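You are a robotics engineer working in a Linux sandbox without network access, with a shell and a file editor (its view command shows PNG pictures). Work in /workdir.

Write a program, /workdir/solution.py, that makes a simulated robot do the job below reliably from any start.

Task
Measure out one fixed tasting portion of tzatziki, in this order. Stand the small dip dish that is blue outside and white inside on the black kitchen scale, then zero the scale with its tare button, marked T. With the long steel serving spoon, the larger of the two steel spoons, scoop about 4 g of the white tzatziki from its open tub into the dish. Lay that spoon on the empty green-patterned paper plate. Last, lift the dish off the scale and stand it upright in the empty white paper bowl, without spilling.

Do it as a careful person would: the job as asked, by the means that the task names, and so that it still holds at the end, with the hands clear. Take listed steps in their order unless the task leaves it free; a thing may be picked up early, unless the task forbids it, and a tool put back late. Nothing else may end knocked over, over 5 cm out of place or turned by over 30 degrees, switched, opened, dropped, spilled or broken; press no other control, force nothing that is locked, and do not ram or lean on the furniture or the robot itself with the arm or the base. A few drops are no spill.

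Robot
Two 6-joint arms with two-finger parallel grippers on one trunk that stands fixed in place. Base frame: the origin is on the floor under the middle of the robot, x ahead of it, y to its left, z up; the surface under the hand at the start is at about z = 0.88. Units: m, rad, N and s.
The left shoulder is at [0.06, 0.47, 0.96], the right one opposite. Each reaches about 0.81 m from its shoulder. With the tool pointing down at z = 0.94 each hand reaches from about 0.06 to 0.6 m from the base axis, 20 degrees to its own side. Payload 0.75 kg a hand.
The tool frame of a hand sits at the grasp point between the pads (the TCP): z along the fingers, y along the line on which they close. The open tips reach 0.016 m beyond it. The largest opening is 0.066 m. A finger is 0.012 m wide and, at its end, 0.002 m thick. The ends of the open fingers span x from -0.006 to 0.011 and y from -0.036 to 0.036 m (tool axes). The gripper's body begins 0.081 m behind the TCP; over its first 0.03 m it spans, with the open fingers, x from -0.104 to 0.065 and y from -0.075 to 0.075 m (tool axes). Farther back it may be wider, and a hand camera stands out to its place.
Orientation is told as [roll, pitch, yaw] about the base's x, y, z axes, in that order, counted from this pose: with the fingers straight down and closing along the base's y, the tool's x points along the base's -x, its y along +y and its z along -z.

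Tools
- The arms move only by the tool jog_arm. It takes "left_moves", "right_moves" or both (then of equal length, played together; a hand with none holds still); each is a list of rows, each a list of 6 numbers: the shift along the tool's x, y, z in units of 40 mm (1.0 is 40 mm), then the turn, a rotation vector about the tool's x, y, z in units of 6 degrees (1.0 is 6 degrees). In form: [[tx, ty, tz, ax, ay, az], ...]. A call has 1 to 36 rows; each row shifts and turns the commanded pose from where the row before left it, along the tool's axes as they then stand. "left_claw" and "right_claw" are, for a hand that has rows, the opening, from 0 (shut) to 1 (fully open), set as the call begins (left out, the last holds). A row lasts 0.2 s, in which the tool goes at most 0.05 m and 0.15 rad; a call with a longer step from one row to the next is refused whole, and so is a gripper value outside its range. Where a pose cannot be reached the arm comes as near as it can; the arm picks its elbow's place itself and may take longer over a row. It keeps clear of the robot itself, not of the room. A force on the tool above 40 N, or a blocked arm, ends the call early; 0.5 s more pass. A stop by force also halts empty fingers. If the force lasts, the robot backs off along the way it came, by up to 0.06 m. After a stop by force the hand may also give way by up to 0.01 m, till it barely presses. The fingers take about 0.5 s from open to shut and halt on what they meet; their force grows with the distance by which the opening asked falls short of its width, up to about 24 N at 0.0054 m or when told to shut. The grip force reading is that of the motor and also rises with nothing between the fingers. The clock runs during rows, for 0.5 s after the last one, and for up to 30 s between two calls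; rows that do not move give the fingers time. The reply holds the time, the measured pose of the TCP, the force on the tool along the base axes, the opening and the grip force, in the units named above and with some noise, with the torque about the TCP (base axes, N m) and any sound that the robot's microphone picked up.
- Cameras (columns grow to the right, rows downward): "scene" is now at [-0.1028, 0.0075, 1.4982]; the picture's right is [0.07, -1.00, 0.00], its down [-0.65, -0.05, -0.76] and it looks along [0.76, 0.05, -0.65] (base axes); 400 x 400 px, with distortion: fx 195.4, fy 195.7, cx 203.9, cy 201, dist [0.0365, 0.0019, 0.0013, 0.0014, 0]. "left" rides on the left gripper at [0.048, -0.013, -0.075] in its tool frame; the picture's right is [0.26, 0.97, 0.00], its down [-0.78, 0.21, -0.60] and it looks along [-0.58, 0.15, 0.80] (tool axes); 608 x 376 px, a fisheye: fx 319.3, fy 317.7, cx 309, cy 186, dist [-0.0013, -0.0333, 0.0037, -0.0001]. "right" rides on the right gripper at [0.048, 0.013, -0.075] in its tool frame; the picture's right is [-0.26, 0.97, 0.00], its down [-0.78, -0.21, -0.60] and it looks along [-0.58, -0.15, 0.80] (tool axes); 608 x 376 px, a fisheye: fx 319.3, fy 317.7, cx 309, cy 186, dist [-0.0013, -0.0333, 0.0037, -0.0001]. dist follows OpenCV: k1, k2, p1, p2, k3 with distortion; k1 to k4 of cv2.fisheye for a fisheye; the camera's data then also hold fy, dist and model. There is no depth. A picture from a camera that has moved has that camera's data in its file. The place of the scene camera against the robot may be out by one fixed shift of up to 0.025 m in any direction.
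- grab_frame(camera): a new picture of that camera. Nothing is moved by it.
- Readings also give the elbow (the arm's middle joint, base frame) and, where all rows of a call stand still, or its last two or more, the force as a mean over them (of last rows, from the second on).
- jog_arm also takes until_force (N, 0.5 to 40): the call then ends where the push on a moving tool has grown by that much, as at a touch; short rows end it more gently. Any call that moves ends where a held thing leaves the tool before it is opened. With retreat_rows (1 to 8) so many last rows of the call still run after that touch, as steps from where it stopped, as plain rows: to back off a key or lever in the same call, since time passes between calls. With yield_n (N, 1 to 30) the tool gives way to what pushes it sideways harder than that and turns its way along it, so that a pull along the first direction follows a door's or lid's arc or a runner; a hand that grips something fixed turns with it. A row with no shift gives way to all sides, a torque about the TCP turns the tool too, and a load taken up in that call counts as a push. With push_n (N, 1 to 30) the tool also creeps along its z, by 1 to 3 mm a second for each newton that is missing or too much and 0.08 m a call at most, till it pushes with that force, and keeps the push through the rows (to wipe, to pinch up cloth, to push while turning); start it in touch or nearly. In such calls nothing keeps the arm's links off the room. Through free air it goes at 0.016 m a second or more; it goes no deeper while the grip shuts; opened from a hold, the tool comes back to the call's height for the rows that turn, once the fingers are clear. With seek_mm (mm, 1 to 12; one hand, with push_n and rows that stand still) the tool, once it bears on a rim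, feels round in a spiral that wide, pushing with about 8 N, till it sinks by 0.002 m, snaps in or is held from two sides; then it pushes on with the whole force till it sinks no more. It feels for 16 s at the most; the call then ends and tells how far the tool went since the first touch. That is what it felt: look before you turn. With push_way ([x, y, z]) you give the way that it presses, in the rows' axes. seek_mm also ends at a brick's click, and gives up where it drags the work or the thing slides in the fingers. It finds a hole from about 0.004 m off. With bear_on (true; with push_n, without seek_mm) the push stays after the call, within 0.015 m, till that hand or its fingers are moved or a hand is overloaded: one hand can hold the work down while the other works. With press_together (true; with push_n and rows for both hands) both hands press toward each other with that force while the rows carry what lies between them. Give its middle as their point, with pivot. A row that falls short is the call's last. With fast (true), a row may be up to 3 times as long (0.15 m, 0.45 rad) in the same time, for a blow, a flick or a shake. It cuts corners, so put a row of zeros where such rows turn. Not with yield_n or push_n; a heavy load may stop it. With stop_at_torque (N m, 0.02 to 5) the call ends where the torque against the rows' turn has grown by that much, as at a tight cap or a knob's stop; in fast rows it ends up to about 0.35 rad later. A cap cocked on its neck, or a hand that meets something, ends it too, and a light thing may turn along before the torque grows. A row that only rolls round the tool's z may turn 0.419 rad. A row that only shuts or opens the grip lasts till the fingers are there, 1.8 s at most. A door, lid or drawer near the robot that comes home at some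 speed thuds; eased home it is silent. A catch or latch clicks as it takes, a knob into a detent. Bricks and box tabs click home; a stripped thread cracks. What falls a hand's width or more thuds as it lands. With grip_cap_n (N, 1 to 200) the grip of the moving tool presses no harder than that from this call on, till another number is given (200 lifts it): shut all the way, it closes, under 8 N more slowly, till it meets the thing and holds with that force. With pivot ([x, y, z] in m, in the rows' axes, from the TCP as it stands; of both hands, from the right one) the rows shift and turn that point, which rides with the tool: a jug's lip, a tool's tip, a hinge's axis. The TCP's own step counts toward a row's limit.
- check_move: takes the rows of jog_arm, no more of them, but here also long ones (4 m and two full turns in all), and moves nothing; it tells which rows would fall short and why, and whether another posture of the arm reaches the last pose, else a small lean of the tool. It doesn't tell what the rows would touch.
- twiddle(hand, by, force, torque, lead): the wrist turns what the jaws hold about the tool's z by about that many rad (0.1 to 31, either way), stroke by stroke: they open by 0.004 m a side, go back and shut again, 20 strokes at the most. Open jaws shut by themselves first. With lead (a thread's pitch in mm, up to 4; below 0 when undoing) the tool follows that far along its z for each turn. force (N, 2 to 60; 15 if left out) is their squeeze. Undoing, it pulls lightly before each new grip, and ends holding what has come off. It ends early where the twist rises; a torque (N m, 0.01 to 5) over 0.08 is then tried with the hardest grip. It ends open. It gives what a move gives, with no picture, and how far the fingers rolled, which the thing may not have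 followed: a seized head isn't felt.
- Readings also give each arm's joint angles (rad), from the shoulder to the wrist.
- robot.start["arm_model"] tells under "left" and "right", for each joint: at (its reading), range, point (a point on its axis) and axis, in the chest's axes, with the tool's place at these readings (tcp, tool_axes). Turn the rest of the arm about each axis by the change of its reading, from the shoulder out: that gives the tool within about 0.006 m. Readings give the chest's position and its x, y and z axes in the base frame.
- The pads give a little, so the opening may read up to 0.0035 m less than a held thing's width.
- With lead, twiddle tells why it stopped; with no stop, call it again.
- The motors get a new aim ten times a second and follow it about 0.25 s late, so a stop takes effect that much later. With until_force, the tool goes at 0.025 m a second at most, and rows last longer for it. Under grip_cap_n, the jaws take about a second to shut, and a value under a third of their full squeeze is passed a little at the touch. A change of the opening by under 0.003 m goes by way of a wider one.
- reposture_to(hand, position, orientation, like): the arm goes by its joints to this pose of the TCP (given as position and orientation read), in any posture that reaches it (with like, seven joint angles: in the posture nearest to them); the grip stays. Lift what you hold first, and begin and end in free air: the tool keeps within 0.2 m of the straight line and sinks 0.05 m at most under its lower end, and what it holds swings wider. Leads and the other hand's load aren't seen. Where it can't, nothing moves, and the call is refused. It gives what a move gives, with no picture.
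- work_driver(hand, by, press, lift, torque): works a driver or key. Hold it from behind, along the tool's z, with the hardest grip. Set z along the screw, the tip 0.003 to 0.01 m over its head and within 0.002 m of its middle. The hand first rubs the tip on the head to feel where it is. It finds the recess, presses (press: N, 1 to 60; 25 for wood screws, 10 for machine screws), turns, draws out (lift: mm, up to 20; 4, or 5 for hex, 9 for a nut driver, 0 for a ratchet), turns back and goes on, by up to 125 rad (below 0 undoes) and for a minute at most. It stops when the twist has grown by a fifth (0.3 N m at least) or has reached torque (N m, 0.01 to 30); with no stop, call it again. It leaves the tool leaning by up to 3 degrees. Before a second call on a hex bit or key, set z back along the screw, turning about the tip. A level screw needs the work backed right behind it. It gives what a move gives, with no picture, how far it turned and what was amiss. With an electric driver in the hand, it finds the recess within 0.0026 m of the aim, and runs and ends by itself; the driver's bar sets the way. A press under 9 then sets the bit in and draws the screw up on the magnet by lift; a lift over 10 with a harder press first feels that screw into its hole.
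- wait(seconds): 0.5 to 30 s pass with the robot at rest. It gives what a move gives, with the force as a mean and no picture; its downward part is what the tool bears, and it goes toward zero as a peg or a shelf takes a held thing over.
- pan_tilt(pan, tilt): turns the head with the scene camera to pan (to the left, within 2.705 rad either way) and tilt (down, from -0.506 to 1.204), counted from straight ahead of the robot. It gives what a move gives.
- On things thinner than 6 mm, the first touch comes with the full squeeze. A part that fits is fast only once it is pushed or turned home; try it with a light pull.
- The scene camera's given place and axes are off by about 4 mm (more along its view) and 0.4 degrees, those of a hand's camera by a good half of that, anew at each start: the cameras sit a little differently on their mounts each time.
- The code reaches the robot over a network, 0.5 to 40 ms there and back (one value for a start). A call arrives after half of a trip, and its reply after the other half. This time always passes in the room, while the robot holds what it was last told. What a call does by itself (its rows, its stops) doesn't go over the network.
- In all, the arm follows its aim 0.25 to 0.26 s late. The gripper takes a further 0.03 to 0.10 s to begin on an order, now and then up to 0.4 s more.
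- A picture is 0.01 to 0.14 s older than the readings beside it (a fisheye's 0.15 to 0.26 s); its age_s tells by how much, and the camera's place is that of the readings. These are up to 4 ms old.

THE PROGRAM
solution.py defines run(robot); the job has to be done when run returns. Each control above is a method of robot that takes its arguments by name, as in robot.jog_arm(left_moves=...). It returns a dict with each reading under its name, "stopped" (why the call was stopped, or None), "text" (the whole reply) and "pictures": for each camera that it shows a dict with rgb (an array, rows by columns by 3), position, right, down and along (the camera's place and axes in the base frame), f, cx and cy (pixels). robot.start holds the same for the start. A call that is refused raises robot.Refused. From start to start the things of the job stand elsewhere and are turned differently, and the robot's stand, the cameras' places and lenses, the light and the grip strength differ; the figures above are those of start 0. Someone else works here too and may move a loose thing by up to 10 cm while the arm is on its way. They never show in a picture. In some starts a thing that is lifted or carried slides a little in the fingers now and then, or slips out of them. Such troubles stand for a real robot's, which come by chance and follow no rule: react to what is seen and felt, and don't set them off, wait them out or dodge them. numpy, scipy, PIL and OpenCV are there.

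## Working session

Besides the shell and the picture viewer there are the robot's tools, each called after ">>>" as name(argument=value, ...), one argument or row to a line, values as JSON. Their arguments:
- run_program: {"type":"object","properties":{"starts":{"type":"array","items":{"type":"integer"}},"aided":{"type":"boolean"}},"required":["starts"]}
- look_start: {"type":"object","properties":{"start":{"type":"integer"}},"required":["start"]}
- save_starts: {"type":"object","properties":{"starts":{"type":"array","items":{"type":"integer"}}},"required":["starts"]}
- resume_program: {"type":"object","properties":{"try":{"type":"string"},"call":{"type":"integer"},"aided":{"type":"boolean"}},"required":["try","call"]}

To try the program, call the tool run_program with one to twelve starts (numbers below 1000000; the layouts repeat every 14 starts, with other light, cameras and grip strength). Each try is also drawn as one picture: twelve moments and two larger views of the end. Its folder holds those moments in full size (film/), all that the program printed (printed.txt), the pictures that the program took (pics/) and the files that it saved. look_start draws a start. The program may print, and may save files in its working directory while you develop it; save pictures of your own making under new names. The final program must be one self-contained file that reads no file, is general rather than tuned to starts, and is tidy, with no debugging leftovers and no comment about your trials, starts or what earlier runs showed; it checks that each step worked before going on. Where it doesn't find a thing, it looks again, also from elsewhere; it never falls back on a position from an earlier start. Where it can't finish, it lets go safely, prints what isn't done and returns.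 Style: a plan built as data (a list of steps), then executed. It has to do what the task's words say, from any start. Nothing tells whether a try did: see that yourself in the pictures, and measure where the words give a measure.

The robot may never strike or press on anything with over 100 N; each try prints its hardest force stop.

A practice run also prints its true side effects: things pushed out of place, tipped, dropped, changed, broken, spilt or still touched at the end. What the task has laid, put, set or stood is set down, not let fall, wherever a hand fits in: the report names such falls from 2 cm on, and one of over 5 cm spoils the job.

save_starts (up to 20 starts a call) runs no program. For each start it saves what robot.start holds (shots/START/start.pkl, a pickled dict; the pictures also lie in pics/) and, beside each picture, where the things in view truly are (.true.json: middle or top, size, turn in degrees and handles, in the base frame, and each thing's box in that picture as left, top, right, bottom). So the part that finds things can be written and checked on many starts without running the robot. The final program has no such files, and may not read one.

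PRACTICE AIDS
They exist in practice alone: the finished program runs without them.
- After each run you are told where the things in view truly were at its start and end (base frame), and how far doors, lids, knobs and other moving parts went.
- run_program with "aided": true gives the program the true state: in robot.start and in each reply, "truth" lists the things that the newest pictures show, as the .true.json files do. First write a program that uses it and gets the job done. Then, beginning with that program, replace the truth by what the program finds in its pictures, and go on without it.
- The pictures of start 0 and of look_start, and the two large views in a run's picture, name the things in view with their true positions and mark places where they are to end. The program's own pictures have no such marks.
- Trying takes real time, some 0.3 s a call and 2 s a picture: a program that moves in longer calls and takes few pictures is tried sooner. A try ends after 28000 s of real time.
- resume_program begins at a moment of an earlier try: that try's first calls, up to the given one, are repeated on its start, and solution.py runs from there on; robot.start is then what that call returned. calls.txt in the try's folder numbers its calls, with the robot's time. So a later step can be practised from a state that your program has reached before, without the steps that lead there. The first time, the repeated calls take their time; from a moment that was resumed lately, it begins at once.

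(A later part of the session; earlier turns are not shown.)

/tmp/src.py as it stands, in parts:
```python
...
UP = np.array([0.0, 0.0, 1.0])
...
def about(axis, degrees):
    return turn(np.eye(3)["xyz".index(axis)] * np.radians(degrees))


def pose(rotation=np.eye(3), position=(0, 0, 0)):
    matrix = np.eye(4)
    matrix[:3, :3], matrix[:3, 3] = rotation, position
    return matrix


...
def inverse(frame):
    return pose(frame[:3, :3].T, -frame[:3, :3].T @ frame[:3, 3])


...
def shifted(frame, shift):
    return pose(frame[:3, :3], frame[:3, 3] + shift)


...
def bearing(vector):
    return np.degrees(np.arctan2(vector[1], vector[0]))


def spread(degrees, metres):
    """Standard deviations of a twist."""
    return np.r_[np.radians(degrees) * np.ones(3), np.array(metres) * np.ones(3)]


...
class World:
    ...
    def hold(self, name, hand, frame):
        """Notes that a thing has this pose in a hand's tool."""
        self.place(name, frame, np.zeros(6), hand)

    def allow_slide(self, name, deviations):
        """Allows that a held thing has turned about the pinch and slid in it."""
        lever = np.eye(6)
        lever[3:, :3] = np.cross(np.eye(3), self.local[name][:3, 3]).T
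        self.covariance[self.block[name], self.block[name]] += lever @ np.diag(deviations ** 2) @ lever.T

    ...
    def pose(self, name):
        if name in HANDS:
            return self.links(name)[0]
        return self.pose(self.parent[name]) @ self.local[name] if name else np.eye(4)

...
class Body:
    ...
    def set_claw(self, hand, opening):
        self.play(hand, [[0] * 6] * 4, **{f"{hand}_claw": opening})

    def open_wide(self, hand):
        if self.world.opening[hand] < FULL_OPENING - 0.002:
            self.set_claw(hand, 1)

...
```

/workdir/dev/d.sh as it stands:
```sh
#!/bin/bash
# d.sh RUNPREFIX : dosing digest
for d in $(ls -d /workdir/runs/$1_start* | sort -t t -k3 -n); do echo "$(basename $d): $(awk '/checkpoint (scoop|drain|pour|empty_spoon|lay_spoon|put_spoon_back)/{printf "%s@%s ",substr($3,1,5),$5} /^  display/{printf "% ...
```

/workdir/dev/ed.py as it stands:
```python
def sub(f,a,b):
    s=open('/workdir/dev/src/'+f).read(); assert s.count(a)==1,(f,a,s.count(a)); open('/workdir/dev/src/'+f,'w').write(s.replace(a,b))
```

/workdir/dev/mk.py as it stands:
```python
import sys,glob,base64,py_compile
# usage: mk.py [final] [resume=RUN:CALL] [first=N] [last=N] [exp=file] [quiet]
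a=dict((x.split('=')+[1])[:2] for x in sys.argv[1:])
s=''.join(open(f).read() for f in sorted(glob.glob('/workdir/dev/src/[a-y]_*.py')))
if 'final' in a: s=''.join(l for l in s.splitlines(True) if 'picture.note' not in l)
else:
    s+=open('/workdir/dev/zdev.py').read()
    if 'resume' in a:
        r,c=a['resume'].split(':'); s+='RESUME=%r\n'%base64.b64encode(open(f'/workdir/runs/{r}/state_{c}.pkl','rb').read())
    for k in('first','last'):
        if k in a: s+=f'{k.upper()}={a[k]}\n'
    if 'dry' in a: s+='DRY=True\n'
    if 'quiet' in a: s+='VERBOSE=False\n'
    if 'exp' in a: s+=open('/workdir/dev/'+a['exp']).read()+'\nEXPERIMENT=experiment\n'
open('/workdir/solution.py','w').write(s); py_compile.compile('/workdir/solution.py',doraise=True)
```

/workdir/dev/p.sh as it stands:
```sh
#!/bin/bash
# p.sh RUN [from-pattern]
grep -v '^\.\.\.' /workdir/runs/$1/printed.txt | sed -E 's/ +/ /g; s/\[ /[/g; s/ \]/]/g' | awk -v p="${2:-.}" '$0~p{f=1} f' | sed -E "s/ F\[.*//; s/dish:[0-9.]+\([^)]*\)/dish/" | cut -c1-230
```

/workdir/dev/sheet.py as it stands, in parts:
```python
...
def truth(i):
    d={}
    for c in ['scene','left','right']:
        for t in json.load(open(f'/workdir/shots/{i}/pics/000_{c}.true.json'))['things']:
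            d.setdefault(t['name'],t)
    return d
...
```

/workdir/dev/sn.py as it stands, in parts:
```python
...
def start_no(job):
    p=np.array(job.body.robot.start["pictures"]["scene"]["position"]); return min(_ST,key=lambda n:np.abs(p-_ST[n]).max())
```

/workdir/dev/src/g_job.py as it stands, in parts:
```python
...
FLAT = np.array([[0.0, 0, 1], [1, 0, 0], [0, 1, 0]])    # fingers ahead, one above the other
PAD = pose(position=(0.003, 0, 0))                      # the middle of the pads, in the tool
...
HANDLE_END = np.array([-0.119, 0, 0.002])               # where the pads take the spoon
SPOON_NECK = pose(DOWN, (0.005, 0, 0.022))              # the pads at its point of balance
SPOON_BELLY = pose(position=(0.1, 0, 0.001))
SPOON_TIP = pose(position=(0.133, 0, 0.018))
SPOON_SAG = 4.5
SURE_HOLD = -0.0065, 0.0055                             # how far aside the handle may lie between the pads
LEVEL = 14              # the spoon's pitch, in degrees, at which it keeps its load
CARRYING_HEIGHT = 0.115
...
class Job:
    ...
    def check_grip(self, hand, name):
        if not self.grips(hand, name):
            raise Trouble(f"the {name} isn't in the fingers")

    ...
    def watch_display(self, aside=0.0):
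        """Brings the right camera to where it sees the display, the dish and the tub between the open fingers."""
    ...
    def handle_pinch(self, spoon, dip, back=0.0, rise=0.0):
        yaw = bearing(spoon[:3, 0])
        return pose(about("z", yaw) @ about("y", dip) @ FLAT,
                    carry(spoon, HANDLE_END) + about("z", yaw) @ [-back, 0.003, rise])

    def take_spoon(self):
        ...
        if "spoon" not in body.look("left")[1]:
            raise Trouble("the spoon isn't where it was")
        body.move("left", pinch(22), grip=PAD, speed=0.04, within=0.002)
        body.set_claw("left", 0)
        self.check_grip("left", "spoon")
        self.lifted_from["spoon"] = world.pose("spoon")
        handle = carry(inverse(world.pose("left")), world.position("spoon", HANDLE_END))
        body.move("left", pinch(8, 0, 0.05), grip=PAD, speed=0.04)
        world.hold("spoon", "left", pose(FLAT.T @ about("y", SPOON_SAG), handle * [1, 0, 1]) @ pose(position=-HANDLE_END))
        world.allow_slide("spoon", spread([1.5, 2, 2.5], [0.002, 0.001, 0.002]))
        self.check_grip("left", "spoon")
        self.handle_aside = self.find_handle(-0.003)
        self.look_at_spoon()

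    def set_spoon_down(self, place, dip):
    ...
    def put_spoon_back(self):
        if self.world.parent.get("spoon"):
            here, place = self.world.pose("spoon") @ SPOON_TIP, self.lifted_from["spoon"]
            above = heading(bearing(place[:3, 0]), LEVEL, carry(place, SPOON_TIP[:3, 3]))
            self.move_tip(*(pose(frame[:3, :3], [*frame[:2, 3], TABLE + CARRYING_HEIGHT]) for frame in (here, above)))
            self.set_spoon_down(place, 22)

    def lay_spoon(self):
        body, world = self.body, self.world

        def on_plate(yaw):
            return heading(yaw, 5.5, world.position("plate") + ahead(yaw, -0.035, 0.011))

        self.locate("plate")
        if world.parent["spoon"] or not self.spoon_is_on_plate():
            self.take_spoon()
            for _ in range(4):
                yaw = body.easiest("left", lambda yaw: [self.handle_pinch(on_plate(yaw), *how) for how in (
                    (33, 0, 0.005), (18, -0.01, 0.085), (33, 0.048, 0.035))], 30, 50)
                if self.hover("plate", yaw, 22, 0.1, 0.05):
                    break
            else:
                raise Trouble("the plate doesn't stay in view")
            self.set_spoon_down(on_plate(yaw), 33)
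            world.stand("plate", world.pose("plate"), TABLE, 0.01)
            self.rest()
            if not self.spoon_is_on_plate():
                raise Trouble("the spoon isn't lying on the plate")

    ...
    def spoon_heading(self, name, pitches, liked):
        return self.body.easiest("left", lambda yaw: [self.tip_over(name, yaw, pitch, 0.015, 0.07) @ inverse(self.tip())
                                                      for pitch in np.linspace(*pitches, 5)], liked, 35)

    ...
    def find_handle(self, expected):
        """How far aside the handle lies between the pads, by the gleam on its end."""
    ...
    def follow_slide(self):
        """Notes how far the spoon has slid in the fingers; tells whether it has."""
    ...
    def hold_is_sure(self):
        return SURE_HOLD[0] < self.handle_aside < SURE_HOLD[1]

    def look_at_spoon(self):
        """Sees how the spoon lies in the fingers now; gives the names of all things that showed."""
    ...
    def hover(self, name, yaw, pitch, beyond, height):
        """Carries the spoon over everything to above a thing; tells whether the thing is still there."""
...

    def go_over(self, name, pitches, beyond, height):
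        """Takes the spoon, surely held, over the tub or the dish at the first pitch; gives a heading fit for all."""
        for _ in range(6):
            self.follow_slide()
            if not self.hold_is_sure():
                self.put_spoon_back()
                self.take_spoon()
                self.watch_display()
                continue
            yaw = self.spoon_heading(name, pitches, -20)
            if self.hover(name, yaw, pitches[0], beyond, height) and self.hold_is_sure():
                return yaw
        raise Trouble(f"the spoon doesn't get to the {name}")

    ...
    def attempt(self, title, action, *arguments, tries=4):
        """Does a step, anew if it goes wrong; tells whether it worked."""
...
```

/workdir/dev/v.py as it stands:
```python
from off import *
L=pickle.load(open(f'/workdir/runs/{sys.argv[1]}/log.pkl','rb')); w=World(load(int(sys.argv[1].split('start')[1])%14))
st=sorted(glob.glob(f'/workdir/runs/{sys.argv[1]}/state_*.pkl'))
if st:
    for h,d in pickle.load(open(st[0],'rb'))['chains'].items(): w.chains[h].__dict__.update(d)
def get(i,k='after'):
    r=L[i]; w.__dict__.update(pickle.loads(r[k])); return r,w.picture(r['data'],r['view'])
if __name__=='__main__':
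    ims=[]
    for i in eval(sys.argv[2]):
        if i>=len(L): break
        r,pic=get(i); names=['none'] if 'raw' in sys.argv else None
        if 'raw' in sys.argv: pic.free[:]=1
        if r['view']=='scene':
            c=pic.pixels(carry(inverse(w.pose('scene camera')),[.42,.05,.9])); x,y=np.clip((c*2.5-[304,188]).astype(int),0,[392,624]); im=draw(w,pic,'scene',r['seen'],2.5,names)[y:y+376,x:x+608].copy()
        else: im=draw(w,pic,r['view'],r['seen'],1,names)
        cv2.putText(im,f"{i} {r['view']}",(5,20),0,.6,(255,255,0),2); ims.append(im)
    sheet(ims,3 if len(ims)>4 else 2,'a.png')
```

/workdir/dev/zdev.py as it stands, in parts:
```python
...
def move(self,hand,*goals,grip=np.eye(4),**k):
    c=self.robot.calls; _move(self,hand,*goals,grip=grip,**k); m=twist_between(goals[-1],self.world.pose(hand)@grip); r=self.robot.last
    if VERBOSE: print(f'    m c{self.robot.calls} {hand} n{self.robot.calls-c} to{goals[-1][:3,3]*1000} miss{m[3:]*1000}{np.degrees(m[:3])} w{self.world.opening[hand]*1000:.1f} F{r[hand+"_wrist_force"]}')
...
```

```bash
cd /workdir/dev; python3 - <<'E'
from ed import sub
sub('g_job.py','''SURE_HOLD = -0.0065, 0.0055                             # how far aside the handle may lie between the pads
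''','''BEST_HOLD, SURE_HOLD = -0.002, (-0.006, 0.0035)         # how far aside the handle lies between the pads
''')
sub('g_job.py','''SPOON_BELLY =''','''NECK_FROM_SIDE = pose(about("y", -8.5) @ about("z", 90) @ FLAT, (0.01, 0, 0.0175))
SPOON_BELLY =''')
sub('g_job.py','[-back, 0.003, rise]','[-back, -BEST_HOLD, rise]')
sub('g_job.py','''        world.hold("spoon", "left", pose(FLAT.T @ about("y", SPOON_SAG), handle * [1, 0, 1]) @ pose(position=-HANDLE_END))
        world.allow_slide("spoon", spread([1.5, 2, 2.5], [0.002, 0.001, 0.002]))
        self.check_grip("left", "spoon")
        self.handle_aside = self.find_handle(-0.003)
        self.look_at_spoon()
''','''        self.note_new_hold(pose(FLAT.T @ about("y", SPOON_SAG), handle * [1, 0, 1]) @ pose(position=-HANDLE_END))

    def note_new_hold(self, spoon):
        self.world.hold("spoon", "left", spoon)
        self.world.allow_slide("spoon", spread([1.5, 2, 2.5], [0.002, 0.001, 0.002]))
        self.check_grip("left", "spoon")
        self.handle_aside = self.find_handle(BEST_HOLD)
        self.look_at_spoon()
''')
sub('g_job.py','''    def go_over(self, name, pitches, beyond, height):
        """Takes the spoon, surely held, over the tub or the dish at the first pitch; gives a heading fit for all."""
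        for _ in range(6):
            self.follow_slide()
            if not self.hold_is_sure():
                self.put_spoon_back()
                self.take_spoon()
                self.watch_display()
                continue
''','''    def regrip_spoon(self):
        """Has the right hand hold the spoon's neck, over the tub, while the left one takes the handle anew."""
        body, world = self.body, self.world

        def neck(back, rise=0.0):
            return shifted(world.pose("spoon") @ NECK_FROM_SIDE @ pose(position=(0, 0, -back)), rise * UP)

        self.hover("tub", self.spoon_heading("tub", (LEVEL, 35), -20), LEVEL, 0.025, 0.11)
        body.open_wide("right")
        way = [neck(0.08, 0.04), neck(0.06)]
        body.move("right", *way, grip=PAD, within=0.005)
        self.look_at_spoon()
        body.set_claw("right", 0.4)
        body.move("right", neck(0), grip=PAD, speed=0.04, within=0.002)
        try:
            body.set_claw("right", 0)
            self.check_grip("right", "spoon")
            spoon, slant = world.pose("spoon"), bearing(FLAT @ world.local["spoon"][:3, 0])
            centred = world.pose("left") @ PAD @ pose(about("y", slant), (self.handle_aside - BEST_HOLD, 0, 0))
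            body.set_claw("left", 0.25)
            body.move("left", centred, grip=PAD, speed=0.03, within=0.0015)
        finally:
            body.set_claw("left", 0)
            body.set_claw("right", 0.4)
            body.move("right", *way[::-1], grip=PAD, speed=0.06)
        self.watch_display()
        self.note_new_hold(inverse(world.pose("left")) @ spoon)

    def secure_spoon(self):
        self.follow_slide()
        for _ in range(3):
            if not self.hold_is_sure():
                self.regrip_spoon()

    def go_over(self, name, pitches, beyond, height):
        """Takes the spoon, surely held, over the tub or the dish at the first pitch; gives a heading fit for all."""
        for _ in range(5):
            self.secure_spoon()
''')
sub('g_job.py','''            self.take_spoon()
            for _ in range(4):
                yaw = body.easiest''','''            self.take_spoon()
            self.secure_spoon()
            for _ in range(4):
                yaw = body.easiest''')
E
echo "_wrap('regrip_spoon')" >> zdev.py; sed -i 's/|put_spoon_back)/|put_spoon_back|regrip_spoon)/' d.sh
cat > x3.py <<'E'
def experiment(job):
    global BEST_HOLD
    w,b=job.world,job.body
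    job.attempt('survey',Job.survey); job.attempt('take',Job.take_spoon); job.watch_display()
    for BEST_HOLD in (.007,-.002,-.002):
        print('TARGET',BEST_HOLD); job.regrip_spoon()
    job.put_spoon_back()
E
python3 mk.py exp=x3.py
```

```text
(no output)
```

>>> run_program(
  starts=[1,6,9,10,11,12],
  aided=true,
)

```text
start 1: the program ran to its end; ended at 56 s after 42 calls; force stops 0; side effects: serving spoon is still touched; picture: runs/056_start1/film.png
truly, at the start (base frame, m): dip dish middle [0.302, -0.028, 0.895], turned 179.0 degrees; kitchen scale pan top [0.498, -0.15, 0.898], turned -90.0 degrees; kitchen scale tare button middle [0.394, -0.205, 0.899], slid to -0.0 (shut 0.0, open 0.002); serving spoon middle [0.315, 0.133, 0.89], turned 0.0 degrees; tzatziki tub middle [0.496, 0.02, 0.914], turned 97.0 degrees; paper plate middle [0.371, 0.425, 0.891], turned -17.0 degrees; paper bowl middle [0.31, -0.29, 0.901], turned -90.0 degrees; kitchen scale middle [0.48, -0.15, 0.889], turned -90.0 degrees
truly, at the end (base frame, m): dip dish middle [0.302, -0.028, 0.895], turned 179.0 degrees; kitchen scale pan top [0.498, -0.15, 0.898], turned -90.0 degrees; serving spoon middle [0.395, 0.059, 1.018], turned -21.0 degrees; tzatziki tub middle [0.496, 0.02, 0.914], turned 97.0 degrees; paper plate middle [0.371, 0.425, 0.891], turned -17.0 degrees; paper bowl middle [0.31, -0.29, 0.901], turned -90.0 degrees; kitchen scale middle [0.48, -0.15, 0.889], turned -90.0 degrees; tzatziki tub lid middle [0.7, 0.1, 0.885], turned -90.0 degrees
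truly, parts that move: kitchen scale tare button slides from 0 (shut) to 2 (open) mm: -0 at the start, -0 to -0 on the way, -0 at the end
.....................................................................................................................................................................................................................................................................................................................................................................................................................................................................................................................................................................................................................................................................................................................................................................................................................................................................................................................................................................................................................................................................................................................................................................................................................................................................................................................................................................................................................................................................................................................................................................................................................................................................................................................................................................................................................................................................................................................................................................................................................................................................................................................................................................................................................................................................................................................................................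..............................................................................................................................................................................................................................................

start 6: the program ran to its end; ended at 58 s after 42 calls; force stops 0; side effects: serving spoon is still touched; picture: runs/056_start6/film.png
truly, at the start (base frame, m): dip dish middle [0.284, -0.179, 0.895], turned 81.0 degrees; kitchen scale pan top [0.498, -0.2, 0.898], turned -90.0 degrees; kitchen scale tare button middle [0.394, -0.255, 0.899], slid to -0.0 (shut 0.0, open 0.002); serving spoon middle [0.315, 0.083, 0.89], turned 0.0 degrees; tzatziki tub middle [0.559, -0.001, 0.914], turned 76.0 degrees; paper plate middle [0.352, 0.306, 0.891], turned -4.0 degrees; paper bowl middle [0.31, -0.34, 0.901], turned -90.0 degrees; kitchen scale middle [0.48, -0.2, 0.889], turned -90.0 degrees
truly, at the end (base frame, m): dip dish middle [0.284, -0.179, 0.895], turned 81.0 degrees; kitchen scale pan top [0.498, -0.2, 0.898], turned -90.0 degrees; serving spoon middle [0.467, 0.035, 1.015], turned -19.0 degrees; tzatziki tub middle [0.559, -0.001, 0.914], turned 76.0 degrees; paper plate middle [0.352, 0.306, 0.891], turned -4.0 degrees; paper bowl middle [0.31, -0.34, 0.901], turned -90.0 degrees; kitchen scale middle [0.48, -0.2, 0.889], turned -90.0 degrees; tzatziki tub lid middle [0.7, 0.05, 0.885], turned -90.0 degrees
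truly, parts that move: kitchen scale tare button slides from 0 (shut) to 2 (open) mm: -0 at the start, -0 to -0 on the way, -0 at the end
.....................................................................................................................................................................................................................................................................................................................................................................................................................................................................................................................................................................................................................................................................................................................................................................................................................................................................................................................................................................................................................................................................................................................................................................................................................................................................................................................................................................................................................................................................................................................................................................................................................................................................................................................................................................................................................................................................................................................................................................................................................................................................................................................................................................................................................................................................................................................................................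..............................................................................................................................................................................................................................................

start 9: the program ran to its end; ended at 58 s after 46 calls; force stops 0; side effects: serving spoon is still touched; picture: runs/056_start9/film.png
truly, at the start (base frame, m): dip dish middle [0.324, -0.083, 0.895], turned 135.0 degrees; kitchen scale pan top [0.548, -0.15, 0.898], turned -90.0 degrees; kitchen scale tare button middle [0.444, -0.205, 0.899], slid to -0.0 (shut 0.0, open 0.002); serving spoon middle [0.365, 0.133, 0.89], turned 0.0 degrees; tzatziki tub middle [0.592, 0.086, 0.914], turned -34.0 degrees; paper plate middle [0.389, 0.366, 0.891], turned -97.0 degrees; paper bowl middle [0.36, -0.29, 0.901], turned -90.0 degrees; kitchen scale middle [0.53, -0.15, 0.889], turned -90.0 degrees
truly, at the end (base frame, m): dip dish middle [0.324, -0.083, 0.895], turned 135.0 degrees; kitchen scale pan top [0.548, -0.15, 0.898], turned -90.0 degrees; serving spoon middle [0.468, 0.067, 1.028], turned -40.0 degrees; tzatziki tub middle [0.592, 0.086, 0.914], turned -34.0 degrees; paper plate middle [0.389, 0.366, 0.891], turned -97.0 degrees; paper bowl middle [0.36, -0.29, 0.901], turned -90.0 degrees; kitchen scale middle [0.53, -0.15, 0.889], turned -90.0 degrees; tzatziki tub lid middle [0.75, 0.1, 0.885], turned -90.0 degrees
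truly, parts that move: kitchen scale tare button slides from 0 (shut) to 2 (open) mm: -0 at the start, -0 to -0 on the way, -0 at the end
.....................................................................................................................................................................................................................................................................................................................................................................................................................................................................................................................................................................................................................................................................................................................................................................................................................................................................................................................................................................................................................................................................................................................................................................................................................................................................................................................................................................................................................................................................................................................................................................................................................................................................................................................................................................................................................................................................................................................................................................................................................................................................................................................................................................................................................................................................................................................................................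..............................................................................................................................................................................................................................................

start 10: the program ran to its end; ended at 60 s after 45 calls; force stops 0; side effects: serving spoon is still touched; picture: runs/056_start10/film.png
truly, at the start (base frame, m): dip dish middle [0.438, -0.074, 0.895], turned 104.0 degrees; kitchen scale pan top [0.648, -0.2, 0.898], turned -90.0 degrees; kitchen scale tare button middle [0.544, -0.255, 0.899], slid to -0.0 (shut 0.0, open 0.002); serving spoon middle [0.465, 0.083, 0.89], turned 0.0 degrees; tzatziki tub middle [0.63, 0.0, 0.914], turned -90.0 degrees; paper plate middle [0.501, 0.346, 0.891], turned -44.0 degrees; paper bowl middle [0.46, -0.34, 0.901], turned -90.0 degrees; kitchen scale middle [0.63, -0.2, 0.889], turned -90.0 degrees
truly, at the end (base frame, m): dip dish middle [0.438, -0.074, 0.895], turned 104.0 degrees; kitchen scale pan top [0.648, -0.2, 0.898], turned -90.0 degrees; serving spoon middle [0.529, 0.04, 1.012], turned -19.0 degrees; tzatziki tub middle [0.63, 0.0, 0.914], turned -90.0 degrees; paper plate middle [0.501, 0.346, 0.891], turned -44.0 degrees; paper bowl middle [0.46, -0.34, 0.901], turned -90.0 degrees; kitchen scale middle [0.63, -0.2, 0.889], turned -90.0 degrees; tzatziki tub lid middle [0.85, 0.05, 0.885], turned -90.0 degrees
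truly, parts that move: kitchen scale tare button slides from 0 (shut) to 2 (open) mm: -0 at the start, -0 to -0 on the way, -0 at the end
.....................................................................................................................................................................................................................................................................................................................................................................................................................................................................................................................................................................................................................................................................................................................................................................................................................................................................................................................................................................................................................................................................................................................................................................................................................................................................................................................................................................................................................................................................................................................................................................................................................................................................................................................................................................................................................................................................................................................................................................................................................................................................................................................................................................................................................................................................................................................................................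..............................................................................................................................................................................................................................................

start 11: the program ran to its end; ended at 92 s after 69 calls; force stops 0; side effects: serving spoon is still touched; serving spoon does not stay where it was left; picture: runs/056_start11/film.png
truly, at the start (base frame, m): dip dish middle [0.283, -0.212, 0.895], turned 88.0 degrees; kitchen scale pan top [0.498, -0.25, 0.898], turned -90.0 degrees; kitchen scale tare button middle [0.394, -0.305, 0.899], slid to -0.0 (shut 0.0, open 0.002); serving spoon middle [0.315, 0.033, 0.89], turned 0.0 degrees; tzatziki tub middle [0.559, -0.077, 0.914], turned 178.0 degrees; paper plate middle [0.37, 0.277, 0.891], turned 17.0 degrees; paper bowl middle [0.31, -0.39, 0.901], turned -90.0 degrees; kitchen scale middle [0.48, -0.25, 0.889], turned -90.0 degrees; tzatziki tub lid middle [0.7, 0.0, 0.885], turned -90.0 degrees
truly, at the end (base frame, m): dip dish middle [0.283, -0.212, 0.895], turned 88.0 degrees; kitchen scale pan top [0.498, -0.25, 0.898], turned -90.0 degrees; serving spoon middle [0.458, -0.045, 1.022], turned -24.0 degrees; tzatziki tub middle [0.559, -0.077, 0.914], turned 178.0 degrees; paper plate middle [0.37, 0.277, 0.891], turned 17.0 degrees; paper bowl middle [0.31, -0.39, 0.901], turned -90.0 degrees; kitchen scale middle [0.48, -0.25, 0.889], turned -90.0 degrees; tzatziki tub lid middle [0.7, 0.0, 0.885], turned -90.0 degrees
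truly, parts that move: kitchen scale tare button slides from 0 (shut) to 2 (open) mm: -0 at the start, -0 to -0 on the way, -0 at the end
.....................................................................................................................................................................................................................................................................................................................................................................................................................................................................................................................................................................................................................................................................................................................................................................................................................................................................................................................................................................................................................................................................................................................................................................................................................................................................................................................................................................................................................................................................................................................................................................................................................................................................................................................................................................................................................................................................................................................................................................................................................................................................................................................................................................................................................................................................................................................................................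..............................................................................................................................................................................................................................................

start 12: the program ran to its end; ended at 51 s after 40 calls; force stops 0; side effects: serving spoon is still touched; picture: runs/056_start12/film.png
truly, at the start (base frame, m): dip dish middle [0.276, -0.058, 0.895], turned -100.0 degrees; kitchen scale pan top [0.498, -0.1, 0.898], turned -90.0 degrees; kitchen scale tare button middle [0.394, -0.155, 0.899], slid to -0.0 (shut 0.0, open 0.002); serving spoon middle [0.315, 0.183, 0.89], turned 0.0 degrees; tzatziki tub middle [0.525, 0.141, 0.914], turned -98.0 degrees; paper plate middle [0.381, 0.395, 0.891], turned -5.0 degrees; paper bowl middle [0.31, -0.24, 0.901], turned -90.0 degrees; kitchen scale middle [0.48, -0.1, 0.889], turned -90.0 degrees; tzatziki tub lid middle [0.7, 0.15, 0.885], turned -90.0 degrees
truly, at the end (base frame, m): dip dish middle [0.276, -0.058, 0.895], turned -100.0 degrees; kitchen scale pan top [0.498, -0.1, 0.898], turned -90.0 degrees; serving spoon middle [0.426, 0.153, 1.013], turned -12.0 degrees; tzatziki tub middle [0.525, 0.141, 0.914], turned -98.0 degrees; paper plate middle [0.381, 0.395, 0.891], turned -5.0 degrees; paper bowl middle [0.31, -0.24, 0.901], turned -90.0 degrees; kitchen scale middle [0.48, -0.1, 0.889], turned -90.0 degrees; tzatziki tub lid middle [0.7, 0.15, 0.885], turned -90.0 degrees
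truly, parts that move: kitchen scale tare button slides from 0 (shut) to 2 (open) mm: -0 at the start, -0 to -0 on the way, -0 at the end
.....................................................................................................................................................................................................................................................................................................................................................................................................................................................................................................................................................................................................................................................................................................................................................................................................................................................................................................................................................................................................................................................................................................................................................................................................................................................................................................................................................................................................................................................................................................................................................................................................................................................................................................................................................................................................................................................................................................................................................................................................................................................................................................................................................................................................................................................................................................................................................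..............................................................................................................................................................................................................................................
```

```bash
cd /workdir/dev; for n in 1 9 11; do echo == $n; ./p.sh 056_start$n "TARGET" | grep -vE "^ +(File|\^|~)" | cut -c1-190 | head -34 | grep -v "left $"; done; for n in 6 10 12; do ./p.sh 056_start$n TARGET | grep -E "Trouble:|Error"; done
```

```text
== 1
TARGET 0.007
## checkpoint regrip_spoon call 24 t 30.4 real 50
 m c25 left n1 to[444.9 135.8 995.] miss[-2.4 0. -3.2][0.3 0.2 -0.1] w1.9
 m c26 left n1 to[522.4 13.1 995.] miss[-0.2 -1.3 2.3][-0.2 -0.1 -0.2] w1.9
 handle 2.0 w1.9 true 1 yaw -2
 L14 c28 t35 left tub:1.00 dish [scale 0.4] spoon:0.80(tip[-4. 1.9 -0.8] yaw0.1 pitch14.0/14)
 L15 c29 t35 right tub:0.97 scale:0.83 spoon:0.79(tip[3.4 -0.9 -2.3] yaw0.8 pitch14.0/14)
 m c30 left n1 to[518.7 9.9 990.] miss[1.1 3.1 -1.3][0.1 0.3 0.2] w1.9
 m c32 right n2 to[387.2 -3.1 1018.5] miss[1.7 -0.3 0.3][0.1 -0. -0.2] w66.1
 handle 2.0 w1.9 true 3 yaw -2
 L17 c34 t44 left tub:1.00 dish spoon:0.78(tip[1.9 -2.9 -2.1] yaw-0.1 pitch14.2/14)
 L18 c35 t44 right [tub 0.5] spoon:0.85(tip[1.3 -2.7 -2.1] yaw0.1 pitch14.2/14)
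 m c38 right n2 to[407.7 50.8 1019.5] miss[-0.1 0. -0.4][0.1 -0.4 0.4] w25.8
 m c42 right n1 to[380.4 -21.9 1058.5] miss[-1.6 0.6 -3.5][-0.3 0.3 0.5] w25.8
Traceback (most recent call last):
<run_path>.Trouble: the spoon isn't in the fingers
END real 93
== 9
TARGET 0.007
## checkpoint regrip_spoon call 27 t 31.4 real 49
 m c28 left n1 to[495.8 142.6 995.] miss[-0.5 1.7 1.][-0.1 -0.1 0.2] w1.9
 m c29 left n1 to[615.8 86. 995.] miss[-2. -2.5 -0.9][-0.2 0.4 -0.3] w1.9
 handle -1.5 w1.9 true -1 yaw -1
 SLIDE spoon left camera
 L14 c31 t36 left tub:1.00 spoon:0.79(tip[-1.3 1. -0.6] yaw0.2 pitch15.8/16)
 L15 c32 t36 right tub:0.99 dish scale:0.90 spoon:0.64(tip[1.1 -0.6 -1.7] yaw-0.1 pitch15.7/16)
 m c34 left n2 to[615.5 83.5 990.] miss[-0.2 0. -2.8][0.3 0.1 -0.2] w1.9
 m c36 right n2 to[484.4 56.8 1016.5] miss[1.5 -0.1 -2.1][-0.1 0.2 0.1] w66.0
 handle -2.0 w1.9 true -2 yaw 0
 L17 c38 t46 left tub:0.98 spoon:0.84(tip[0.6 -3.7 -1.7] yaw-0.9 pitch14.0/14)
 L18 c39 t46 right tub:0.71 spoon:0.80(tip[-1.3 -1.3 -0.4] yaw-0.7 pitch13.8/14)
 m c42 right n2 to[499.6 115.2 1021.3] miss[-1. 0.2 0.2][-0.2 0.2 0.3] w26.0
 m c46 right n1 to[479.2 37.5 1056.4] miss[0.2 2.6 -12.9][-0.7 0.7 -0.] w26.4
Traceback (most recent call last):
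<run_path>.Trouble: the spoon isn't in the fingers
END real 91
== 11
TARGET 0.007
## checkpoint regrip_spoon call 52 t 67.0 real 88
 m c53 left n1 to[452.1 37.8 995.] miss[-2.2 1.4 -8.1][1.4 -0.4 0.] w1.5
 m c54 left n1 to[581.8 -78. 995.] miss[2.1 2.8 -0.9][0.2 0.1 0.2] w1.5
 handle 4.0 w1.5 true -0 yaw -5
 SLIDE spoon left camera
 L20 c56 t72 left tub:0.98 spoon:0.79(tip[-6.6 3.2 0.3] yaw0.7 pitch14.2/14)
 L21 c57 t72 right tub:0.89 dish scale:0.86 spoon:0.80(tip[-1.5 -1.4 -2.1] yaw0.5 pitch14.1/14)
 m c58 left n1 to[582.4 -78.7 990.] miss[0.7 1.3 2.7][-0.2 0. -0.] w1.4
 m c59 right n1 to[450.3 -92.8 1022.1] miss[-1.4 -0.1 -3.1][-0.3 0. 0.3] w66.0
 handle 5.0 w1.5 true 2 yaw -6
 L23 c61 t80 left tub:0.96 spoon:0.73(tip[-1.6 1.1 -2.4] yaw1.1 pitch13.6/13)
 L24 c62 t80 right tub:0.78 spoon:0.80(tip[-1.9 1.5 -3.1] yaw1.0 pitch13.8/13)
 m c65 right n2 to[468.1 -39. 1023.9] miss[0.9 0.6 0.9][0.2 0.1 0.1] w26.0
 m c69 right n1 to[443.4 -111.6 1062.1] miss[0.2 -1.5 -4.8][-0.1 0.5 -0.4] w26.0
Traceback (most recent call last):
<run_path>.Trouble: the spoon isn't in the fingers
END real 129
<run_path>.Trouble: the spoon isn't in the fingers
<run_path>.Trouble: the spoon isn't in the fingers
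<run_path>.Trouble: the spoon isn't in the fingers
```

```bash
cd /workdir/dev; tail -8 ../runs/056_start9/calls.txt | cut -c1-250; ./p.sh 056_start11 | grep -E "Trying|handle|MOVED|checkpoint|SEARCH" | cut -c1-150; python3 v.py 056_start9 "[17,18]"; ls ../runs/056_start9/film
```

```text
39 45.8 s grab_frame
40 47.4 s jog_arm
41 49.7 s jog_arm
42 50.6 s jog_arm
43 52.1 s jog_arm
44 53.5 s jog_arm
45 55.2 s jog_arm
46 57.9 s jog_arm
## checkpoint survey call 0 t 0.0 real 0
 SEARCH scene plate (array([357.1, 282.3, 880.]), '')
 SEARCH scene bowl (array([302.8, -382.6, 880.]), '')
 SEARCH scene tub (array([549.6, -68.5, 880.]), '')
 SEARCH scene dish (array([274.9, -205.2, 880.]), '')
 SEARCH scene scale (array([470.1, -241. , 880.]), '')
 SEARCH scene spoon (array([304.2, 40.1, 880.]), '')
## checkpoint take_spoon call 6 t 6.0 real 17
Trying to take: the left arm fell short.
## checkpoint take_spoon call 28 t 40.0 real 50
 handle 4.0 w1.4 true 0 yaw -2
 handle 4.0 w1.4 true 0 yaw -2
## checkpoint regrip_spoon call 52 t 67.0 real 88
 handle 4.0 w1.5 true -0 yaw -5
 handle 5.0 w1.5 true 2 yaw -6
 checkpoint(job,name); return f(job,*a,**k)
00_0s.png
01_5s.png
02_5s.png
03_9s.png
04_9s.png
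05_16s.png
06_28s.png
07_34s.png
08_45s.png
09_50s.png
10_55s.png
11_58s.png
```

View /workdir/view/a.png

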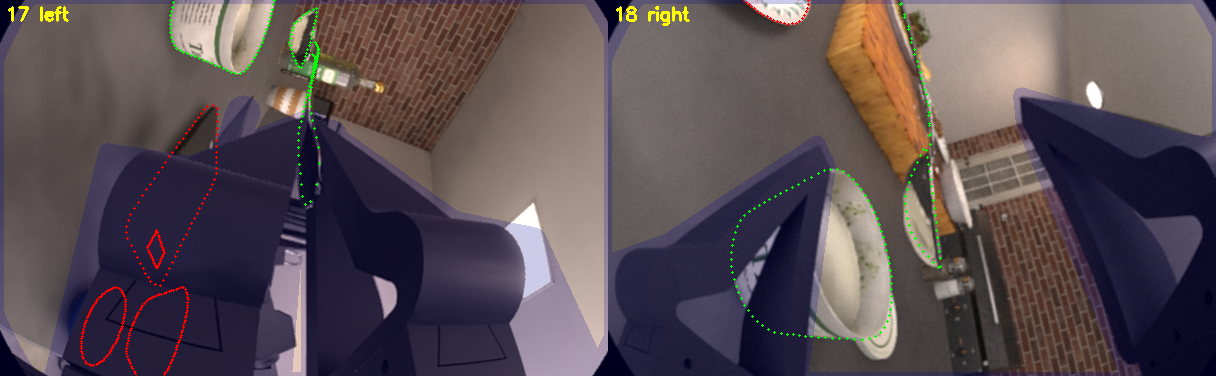

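```bash
cd /workdir/dev; ./p.sh 056_start11 "checkpoint take_spoon" | grep -E "^ m|Trying" | cut -c1-150 | head -24; cat > x3_body.py <<'E'
VAR={1:(.01,0,0),6:(.01,-.008,0),9:(-.045,0,0),10:(-.045,-.008,0),12:(-.02,-.004,0),3:(.01,-.004,.02)}
def experiment(job):
    global VERBOSE
    VERBOSE=False
    w,b=job.world,job.body; n=start_no(job); x,deep,claw=VAR[n]
    job.attempt('survey',Job.survey); job.attempt('take',Job.take_spoon); job.watch_display()
    job.hover("tub", job.spoon_heading("tub", (LEVEL, 35), -20), LEVEL, 0.025, 0.11)
    N=pose(about("y", -8.5 if x>-.025 else -9.7) @ about("z", 90) @ FLAT, (x, 0, np.interp(x,[-.06,-.03,0,.03],[.0065,.0116,.0161,.0203])))
    def neck(back, rise=0.0): return shifted(w.pose("spoon") @ N @ pose(position=(0, 0, -back)), rise * UP)
    def say(tag):
        b.robot.grab_frame(camera='right'); r=b.robot.last; t=b.robot.truth.get('serving spoon',{})
        print('X',n,tag,'R %.1f %.0fN L %.1f'%(r['right_width']*1000,r['right_finger_force'],r['left_width']*1000),t.get('centre'),t.get('yaw'),t.get('tilt'))
    b.move("right", neck(.08,.04),neck(.06), grip=PAD, within=0.005); job.look_at_spoon(); b.set_claw('right',.4)
    b.move("right", neck(deep), grip=PAD, speed=0.04, within=0.002); say('at')
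    for c in (.06,.04,.03,.02,.01,0) if n!=1 else (0,):
        if c>=claw: b.set_claw('right',c); say(c)
    b.set_claw('left',.25); say('left open'); b.set_claw('left',0); say('left shut'); b.set_claw('right',.4); say('right open')
    b.move("right", neck(.06), grip=PAD, speed=0.04); say('back')
E
cat sn.py x3_body.py > x3.py; python3 mk.py exp=x3.py
```

```text
 m c10 left n2 to[259. 29.9 1050.] miss[-1.3 -1. -2.4][0. 0.3 -0.1] w66.0
 m c12 left n1 to[172.1 35.6 1021.9] miss[0.3 1.1 0.7][0. -0.6 0.3] w66.0
 m c14 left n1 to[149.2 36.9 947.2] miss[0.4 1.2 4.3][-0. 0.1 -0.2] w66.0
 m c17 left n1 to[151.7 37.9 898.9] miss[0.4 -0.3 0.9][-0.5 -0.1 0.1] w46.1
Trying to take: the left arm fell short.
 m c26 left n1 to[137.5 34.4 902.4] miss[1.6 2.6 -10.1][1. -0.3 0.2] w46.1
 m c27 left n1 to[139.1 37. 1060.] miss[-0.9 1.9 -2.9][0.2 0. -0.] w46.1
 m c28 left n1 to[270. 420. 1120.] miss[-0.4 2.6 2.9][-0.7 -0.5 -0.7] w46.1
 m c32 left n1 to[262.8 36.7 1050.2] miss[-4. -2.6 -2.1][0.1 -0.3 0.3] w66.0
 m c34 left n1 to[173.8 37.5 1022.2] miss[-1.2 -3.1 -0.8][-0. -0.2 0.2] w66.0
 m c36 left n1 to[149.3 37.8 947.2] miss[-0.1 0.3 1.6][-0.3 0. -0.1] w66.0
 m c39 left n1 to[152. 38. 899.2] miss[1.2 -0.3 0.3][0.3 -0.1 -0.3] w46.1
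 m c45 left n5 to[194.1 38.5 882.2] miss[-7.5 -0.6 1.3][-0.1 0.1 0.1] w46.1
 m c47 left n1 to[194.1 38.5 932.2] miss[0.4 1.4 -5.2][0.4 1.1 0.3] w1.4
 m c52 right n1 to[323.2 -375.2 1087.3] miss[0.6 0.5 -0.5][0.3 0.4 -0.1] w66.0
 m c53 left n1 to[452.1 37.8 995.] miss[-2.2 1.4 -8.1][1.4 -0.4 0.] w1.5
 m c54 left n1 to[581.8 -78. 995.] miss[2.1 2.8 -0.9][0.2 0.1 0.2] w1.5
 m c58 left n1 to[582.4 -78.7 990.] miss[0.7 1.3 2.7][-0.2 0. -0.] w1.4
 m c59 right n1 to[450.3 -92.8 1022.1] miss[-1.4 -0.1 -3.1][-0.3 0. 0.3] w66.0
 m c65 right n2 to[468.1 -39. 1023.9] miss[0.9 0.6 0.9][0.2 0.1 0.1] w26.0
 m c69 right n1 to[443.4 -111.6 1062.1] miss[0.2 -1.5 -4.8][-0.1 0.5 -0.4] w26.0
```

>>> run_program(
  starts=[1,3,6,9,10,12],
  aided=true,
)

```text
start 1: the program ran to its end; ended at 58 s after 49 calls; force stops 0; side effects: serving spoon is still touched; picture: runs/057_start1/film.png
truly, at the start (base frame, m): dip dish middle [0.302, -0.028, 0.895], turned 179.0 degrees; kitchen scale pan top [0.498, -0.15, 0.898], turned -90.0 degrees; kitchen scale tare button middle [0.394, -0.205, 0.899], slid to -0.0 (shut 0.0, open 0.002); serving spoon middle [0.315, 0.133, 0.89], turned 0.0 degrees; tzatziki tub middle [0.496, 0.02, 0.914], turned 97.0 degrees; paper plate middle [0.371, 0.425, 0.891], turned -17.0 degrees; paper bowl middle [0.31, -0.29, 0.901], turned -90.0 degrees; kitchen scale middle [0.48, -0.15, 0.889], turned -90.0 degrees
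truly, at the end (base frame, m): dip dish middle [0.302, -0.028, 0.895], turned 179.0 degrees; kitchen scale pan top [0.498, -0.15, 0.898], turned -90.0 degrees; serving spoon middle [0.404, 0.052, 1.016], turned -20.0 degrees; tzatziki tub middle [0.496, 0.02, 0.914], turned 97.0 degrees; paper plate middle [0.371, 0.425, 0.891], turned -17.0 degrees; paper bowl middle [0.31, -0.29, 0.901], turned -90.0 degrees; kitchen scale middle [0.48, -0.15, 0.889], turned -90.0 degrees; tzatziki tub lid middle [0.7, 0.1, 0.885], turned -90.0 degrees
truly, parts that move: kitchen scale tare button slides from 0 (shut) to 2 (open) mm: -0 at the start, -0 to -0 on the way, -0 at the end
.................................................................................................................................................................................................................................................................................................................................................................................................................................................................................................................................................................................................................................................................................................................................................................................................................................................................................................................................................................................................................................................................................................................................................................................................................................................................................................................................................................................................................................................................................................................................................................................................................................................................................................................................................................................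..................................................................................................................................................................................................................................................................................................................................................................................................................................................................................................................................................................................................................................................................................................................................................................................................................

start 3: the program ran to its end; ended at 108 s after 89 calls; force stops 0; side effects: serving spoon is still touched; picture: runs/057_start3/film.png
truly, at the start (base frame, m): dip dish middle [0.268, 0.035, 0.895], turned -114.0 degrees; kitchen scale pan top [0.498, -0.1, 0.898], turned -90.0 degrees; kitchen scale tare button middle [0.394, -0.155, 0.899], slid to -0.0 (shut 0.0, open 0.002); serving spoon middle [0.315, 0.183, 0.89], turned 0.0 degrees; tzatziki tub middle [0.51, 0.067, 0.914], turned -167.0 degrees; paper plate middle [0.396, 0.373, 0.891], turned -178.0 degrees; paper bowl middle [0.31, -0.24, 0.901], turned -90.0 degrees; kitchen scale middle [0.48, -0.1, 0.889], turned -90.0 degrees; tzatziki tub lid middle [0.7, 0.15, 0.885], turned -90.0 degrees
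truly, at the end (base frame, m): dip dish middle [0.268, 0.035, 0.895], turned -114.0 degrees; kitchen scale pan top [0.498, -0.1, 0.898], turned -90.0 degrees; serving spoon middle [0.406, 0.1, 1.016], turned -19.0 degrees; tzatziki tub middle [0.51, 0.067, 0.914], turned -167.0 degrees; paper plate middle [0.396, 0.373, 0.891], turned -178.0 degrees; paper bowl middle [0.31, -0.24, 0.901], turned -90.0 degrees; kitchen scale middle [0.48, -0.1, 0.889], turned -90.0 degrees; tzatziki tub lid middle [0.7, 0.15, 0.885], turned -90.0 degrees
truly, parts that move: kitchen scale tare button slides from 0 (shut) to 2 (open) mm: -0 at the start, -0 to -0 on the way, -0 at the end
.................................................................................................................................................................................................................................................................................................................................................................................................................................................................................................................................................................................................................................................................................................................................................................................................................................................................................................................................................................................................................................................................................................................................................................................................................................................................................................................................................................................................................................................................................................................................................................................................................................................................................................................................................................................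..................................................................................................................................................................................................................................................................................................................................................................................................................................................................................................................................................................................................................................................................................................................................................................................................................

start 6: the program ran to its end; ended at 69 s after 63 calls; force stops 0; side effects: serving spoon is still touched; picture: runs/057_start6/film.png
truly, at the start (base frame, m): dip dish middle [0.284, -0.179, 0.895], turned 81.0 degrees; kitchen scale pan top [0.498, -0.2, 0.898], turned -90.0 degrees; kitchen scale tare button middle [0.394, -0.255, 0.899], slid to -0.0 (shut 0.0, open 0.002); serving spoon middle [0.315, 0.083, 0.89], turned 0.0 degrees; tzatziki tub middle [0.559, -0.001, 0.914], turned 76.0 degrees; paper plate middle [0.352, 0.306, 0.891], turned -4.0 degrees; paper bowl middle [0.31, -0.34, 0.901], turned -90.0 degrees; kitchen scale middle [0.48, -0.2, 0.889], turned -90.0 degrees
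truly, at the end (base frame, m): dip dish middle [0.284, -0.179, 0.895], turned 81.0 degrees; serving spoon middle [0.46, 0.037, 1.012], turned -20.0 degrees; tzatziki tub middle [0.559, -0.001, 0.914], turned 76.0 degrees; paper plate middle [0.352, 0.306, 0.891], turned -4.0 degrees; paper bowl middle [0.31, -0.34, 0.901], turned -90.0 degrees; kitchen scale middle [0.48, -0.2, 0.889], turned -90.0 degrees; tzatziki tub lid middle [0.7, 0.05, 0.885], turned -90.0 degrees
truly, parts that move: kitchen scale tare button slides from 0 (shut) to 2 (open) mm: -0 at the start, -0 to -0 on the way, -0 at the end
.....................................................................................................................................................................................................................................................................................................................................................................................................................................................................................................................................................................................................................................................................................................................................................................................................................................................................................................................................................................................................................................................................................................................................................................................................................................................................................................................................................................................................................................................................................................................................................................................................................................................................................................................................................................................................................................................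..............................................................................................................................................................................................................................................................................................................................................................................................................................................................................................................................................................................................................................................................................................................................................

start 9: the program ran to its end; ended at 63 s after 60 calls; force stops 0; side effects: serving spoon is still touched; picture: runs/057_start9/film.png
truly, at the start (base frame, m): dip dish middle [0.324, -0.083, 0.895], turned 135.0 degrees; kitchen scale pan top [0.548, -0.15, 0.898], turned -90.0 degrees; kitchen scale tare button middle [0.444, -0.205, 0.899], slid to -0.0 (shut 0.0, open 0.002); serving spoon middle [0.365, 0.133, 0.89], turned 0.0 degrees; tzatziki tub middle [0.592, 0.086, 0.914], turned -34.0 degrees; paper plate middle [0.389, 0.366, 0.891], turned -97.0 degrees; paper bowl middle [0.36, -0.29, 0.901], turned -90.0 degrees; kitchen scale middle [0.53, -0.15, 0.889], turned -90.0 degrees
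truly, at the end (base frame, m): dip dish middle [0.324, -0.083, 0.895], turned 135.0 degrees; kitchen scale pan top [0.548, -0.15, 0.898], turned -90.0 degrees; serving spoon middle [0.49, 0.109, 1.018], turned -16.0 degrees; tzatziki tub middle [0.592, 0.086, 0.914], turned -34.0 degrees; paper plate middle [0.389, 0.366, 0.891], turned -97.0 degrees; paper bowl middle [0.36, -0.29, 0.901], turned -90.0 degrees; kitchen scale middle [0.53, -0.15, 0.889], turned -90.0 degrees; tzatziki tub lid middle [0.75, 0.1, 0.885], turned -90.0 degrees
truly, parts that move: kitchen scale tare button slides from 0 (shut) to 2 (open) mm: -0 at the start, -0 to -0 on the way, -0 at the end
...............................................................................................................................................................................................................................................................................................................................................................................................................................................................................................................................................................................................................................................................................................................................................................................................................................................................................................................................................................................................................................................................................................................................................................................................................................................................................................................................................................................................................................................................................................................................................................................................................................................................................................................................................................................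....................................................................................................................................................................................................................................................................................................................................................................................................................................................................................................................................................................................................................................................................................................................................................................................................................

start 10: the program ran to its end; ended at 72 s after 65 calls; force stops 0; side effects: serving spoon is still touched; picture: runs/057_start10/film.png
truly, at the start (base frame, m): dip dish middle [0.438, -0.074, 0.895], turned 104.0 degrees; kitchen scale pan top [0.648, -0.2, 0.898], turned -90.0 degrees; kitchen scale tare button middle [0.544, -0.255, 0.899], slid to -0.0 (shut 0.0, open 0.002); serving spoon middle [0.465, 0.083, 0.89], turned 0.0 degrees; tzatziki tub middle [0.63, 0.0, 0.914], turned -90.0 degrees; paper plate middle [0.501, 0.346, 0.891], turned -44.0 degrees; paper bowl middle [0.46, -0.34, 0.901], turned -90.0 degrees; kitchen scale middle [0.63, -0.2, 0.889], turned -90.0 degrees
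truly, at the end (base frame, m): dip dish middle [0.438, -0.074, 0.895], turned 104.0 degrees; kitchen scale pan top [0.648, -0.2, 0.898], turned -90.0 degrees; serving spoon middle [0.533, 0.032, 1.009], turned -21.0 degrees; tzatziki tub middle [0.63, 0.0, 0.914], turned -90.0 degrees; paper plate middle [0.501, 0.346, 0.891], turned -44.0 degrees; paper bowl middle [0.46, -0.34, 0.901], turned -90.0 degrees; kitchen scale middle [0.63, -0.2, 0.889], turned -90.0 degrees; tzatziki tub lid middle [0.85, 0.05, 0.885], turned -90.0 degrees
truly, parts that move: kitchen scale tare button slides from 0 (shut) to 2 (open) mm: -0 at the start, -0 to -0 on the way, -0 at the end
..................................................................................................................................................................................................................................................................................................................................................................................................................................................................................................................................................................................................................................................................................................................................................................................................................................................................................................................................................................................................................................................................................................................................................................................................................................................................................................................................................................................................................................................................................................................................................................................................................................................................................................................................................................................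.................................................................................................................................................................................................................................................................................................................................................................................................................................................................................................................................................................................................................................................................................................................................................................................................................

start 12: the program ran to its end; ended at 113 s after 91 calls; force stops 0; side effects: serving spoon is still touched; picture: runs/057_start12/film.png
truly, at the start (base frame, m): dip dish middle [0.276, -0.058, 0.895], turned -100.0 degrees; kitchen scale pan top [0.498, -0.1, 0.898], turned -90.0 degrees; kitchen scale tare button middle [0.394, -0.155, 0.899], slid to -0.0 (shut 0.0, open 0.002); serving spoon middle [0.315, 0.183, 0.89], turned 0.0 degrees; tzatziki tub middle [0.525, 0.141, 0.914], turned -98.0 degrees; paper plate middle [0.381, 0.395, 0.891], turned -5.0 degrees; paper bowl middle [0.31, -0.24, 0.901], turned -90.0 degrees; kitchen scale middle [0.48, -0.1, 0.889], turned -90.0 degrees; tzatziki tub lid middle [0.7, 0.15, 0.885], turned -90.0 degrees
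truly, at the end (base frame, m): dip dish middle [0.276, -0.058, 0.895], turned -100.0 degrees; serving spoon middle [0.425, 0.154, 1.012], turned -10.0 degrees; tzatziki tub middle [0.525, 0.141, 0.914], turned -98.0 degrees; paper plate middle [0.381, 0.395, 0.891], turned -5.0 degrees; paper bowl middle [0.31, -0.24, 0.901], turned -90.0 degrees; kitchen scale middle [0.48, -0.1, 0.889], turned -90.0 degrees; tzatziki tub lid middle [0.7, 0.15, 0.885], turned -90.0 degrees
truly, parts that move: kitchen scale tare button slides from 0 (shut) to 2 (open) mm: -0 at the start, -0 to -0 on the way, -0 at the end
..................................................................................................................................................................................................................................................................................................................................................................................................................................................................................................................................................................................................................................................................................................................................................................................................................................................................................................................................................................................................................................................................................................................................................................................................................................................................................................................................................................................................................................................................................................................................................................................................................................................................................................................................................................................................................................................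.................................................................................................................................................................................................................................................................................................................................................................................................................................................................................................................................................................................................................................................................................................................................................
```

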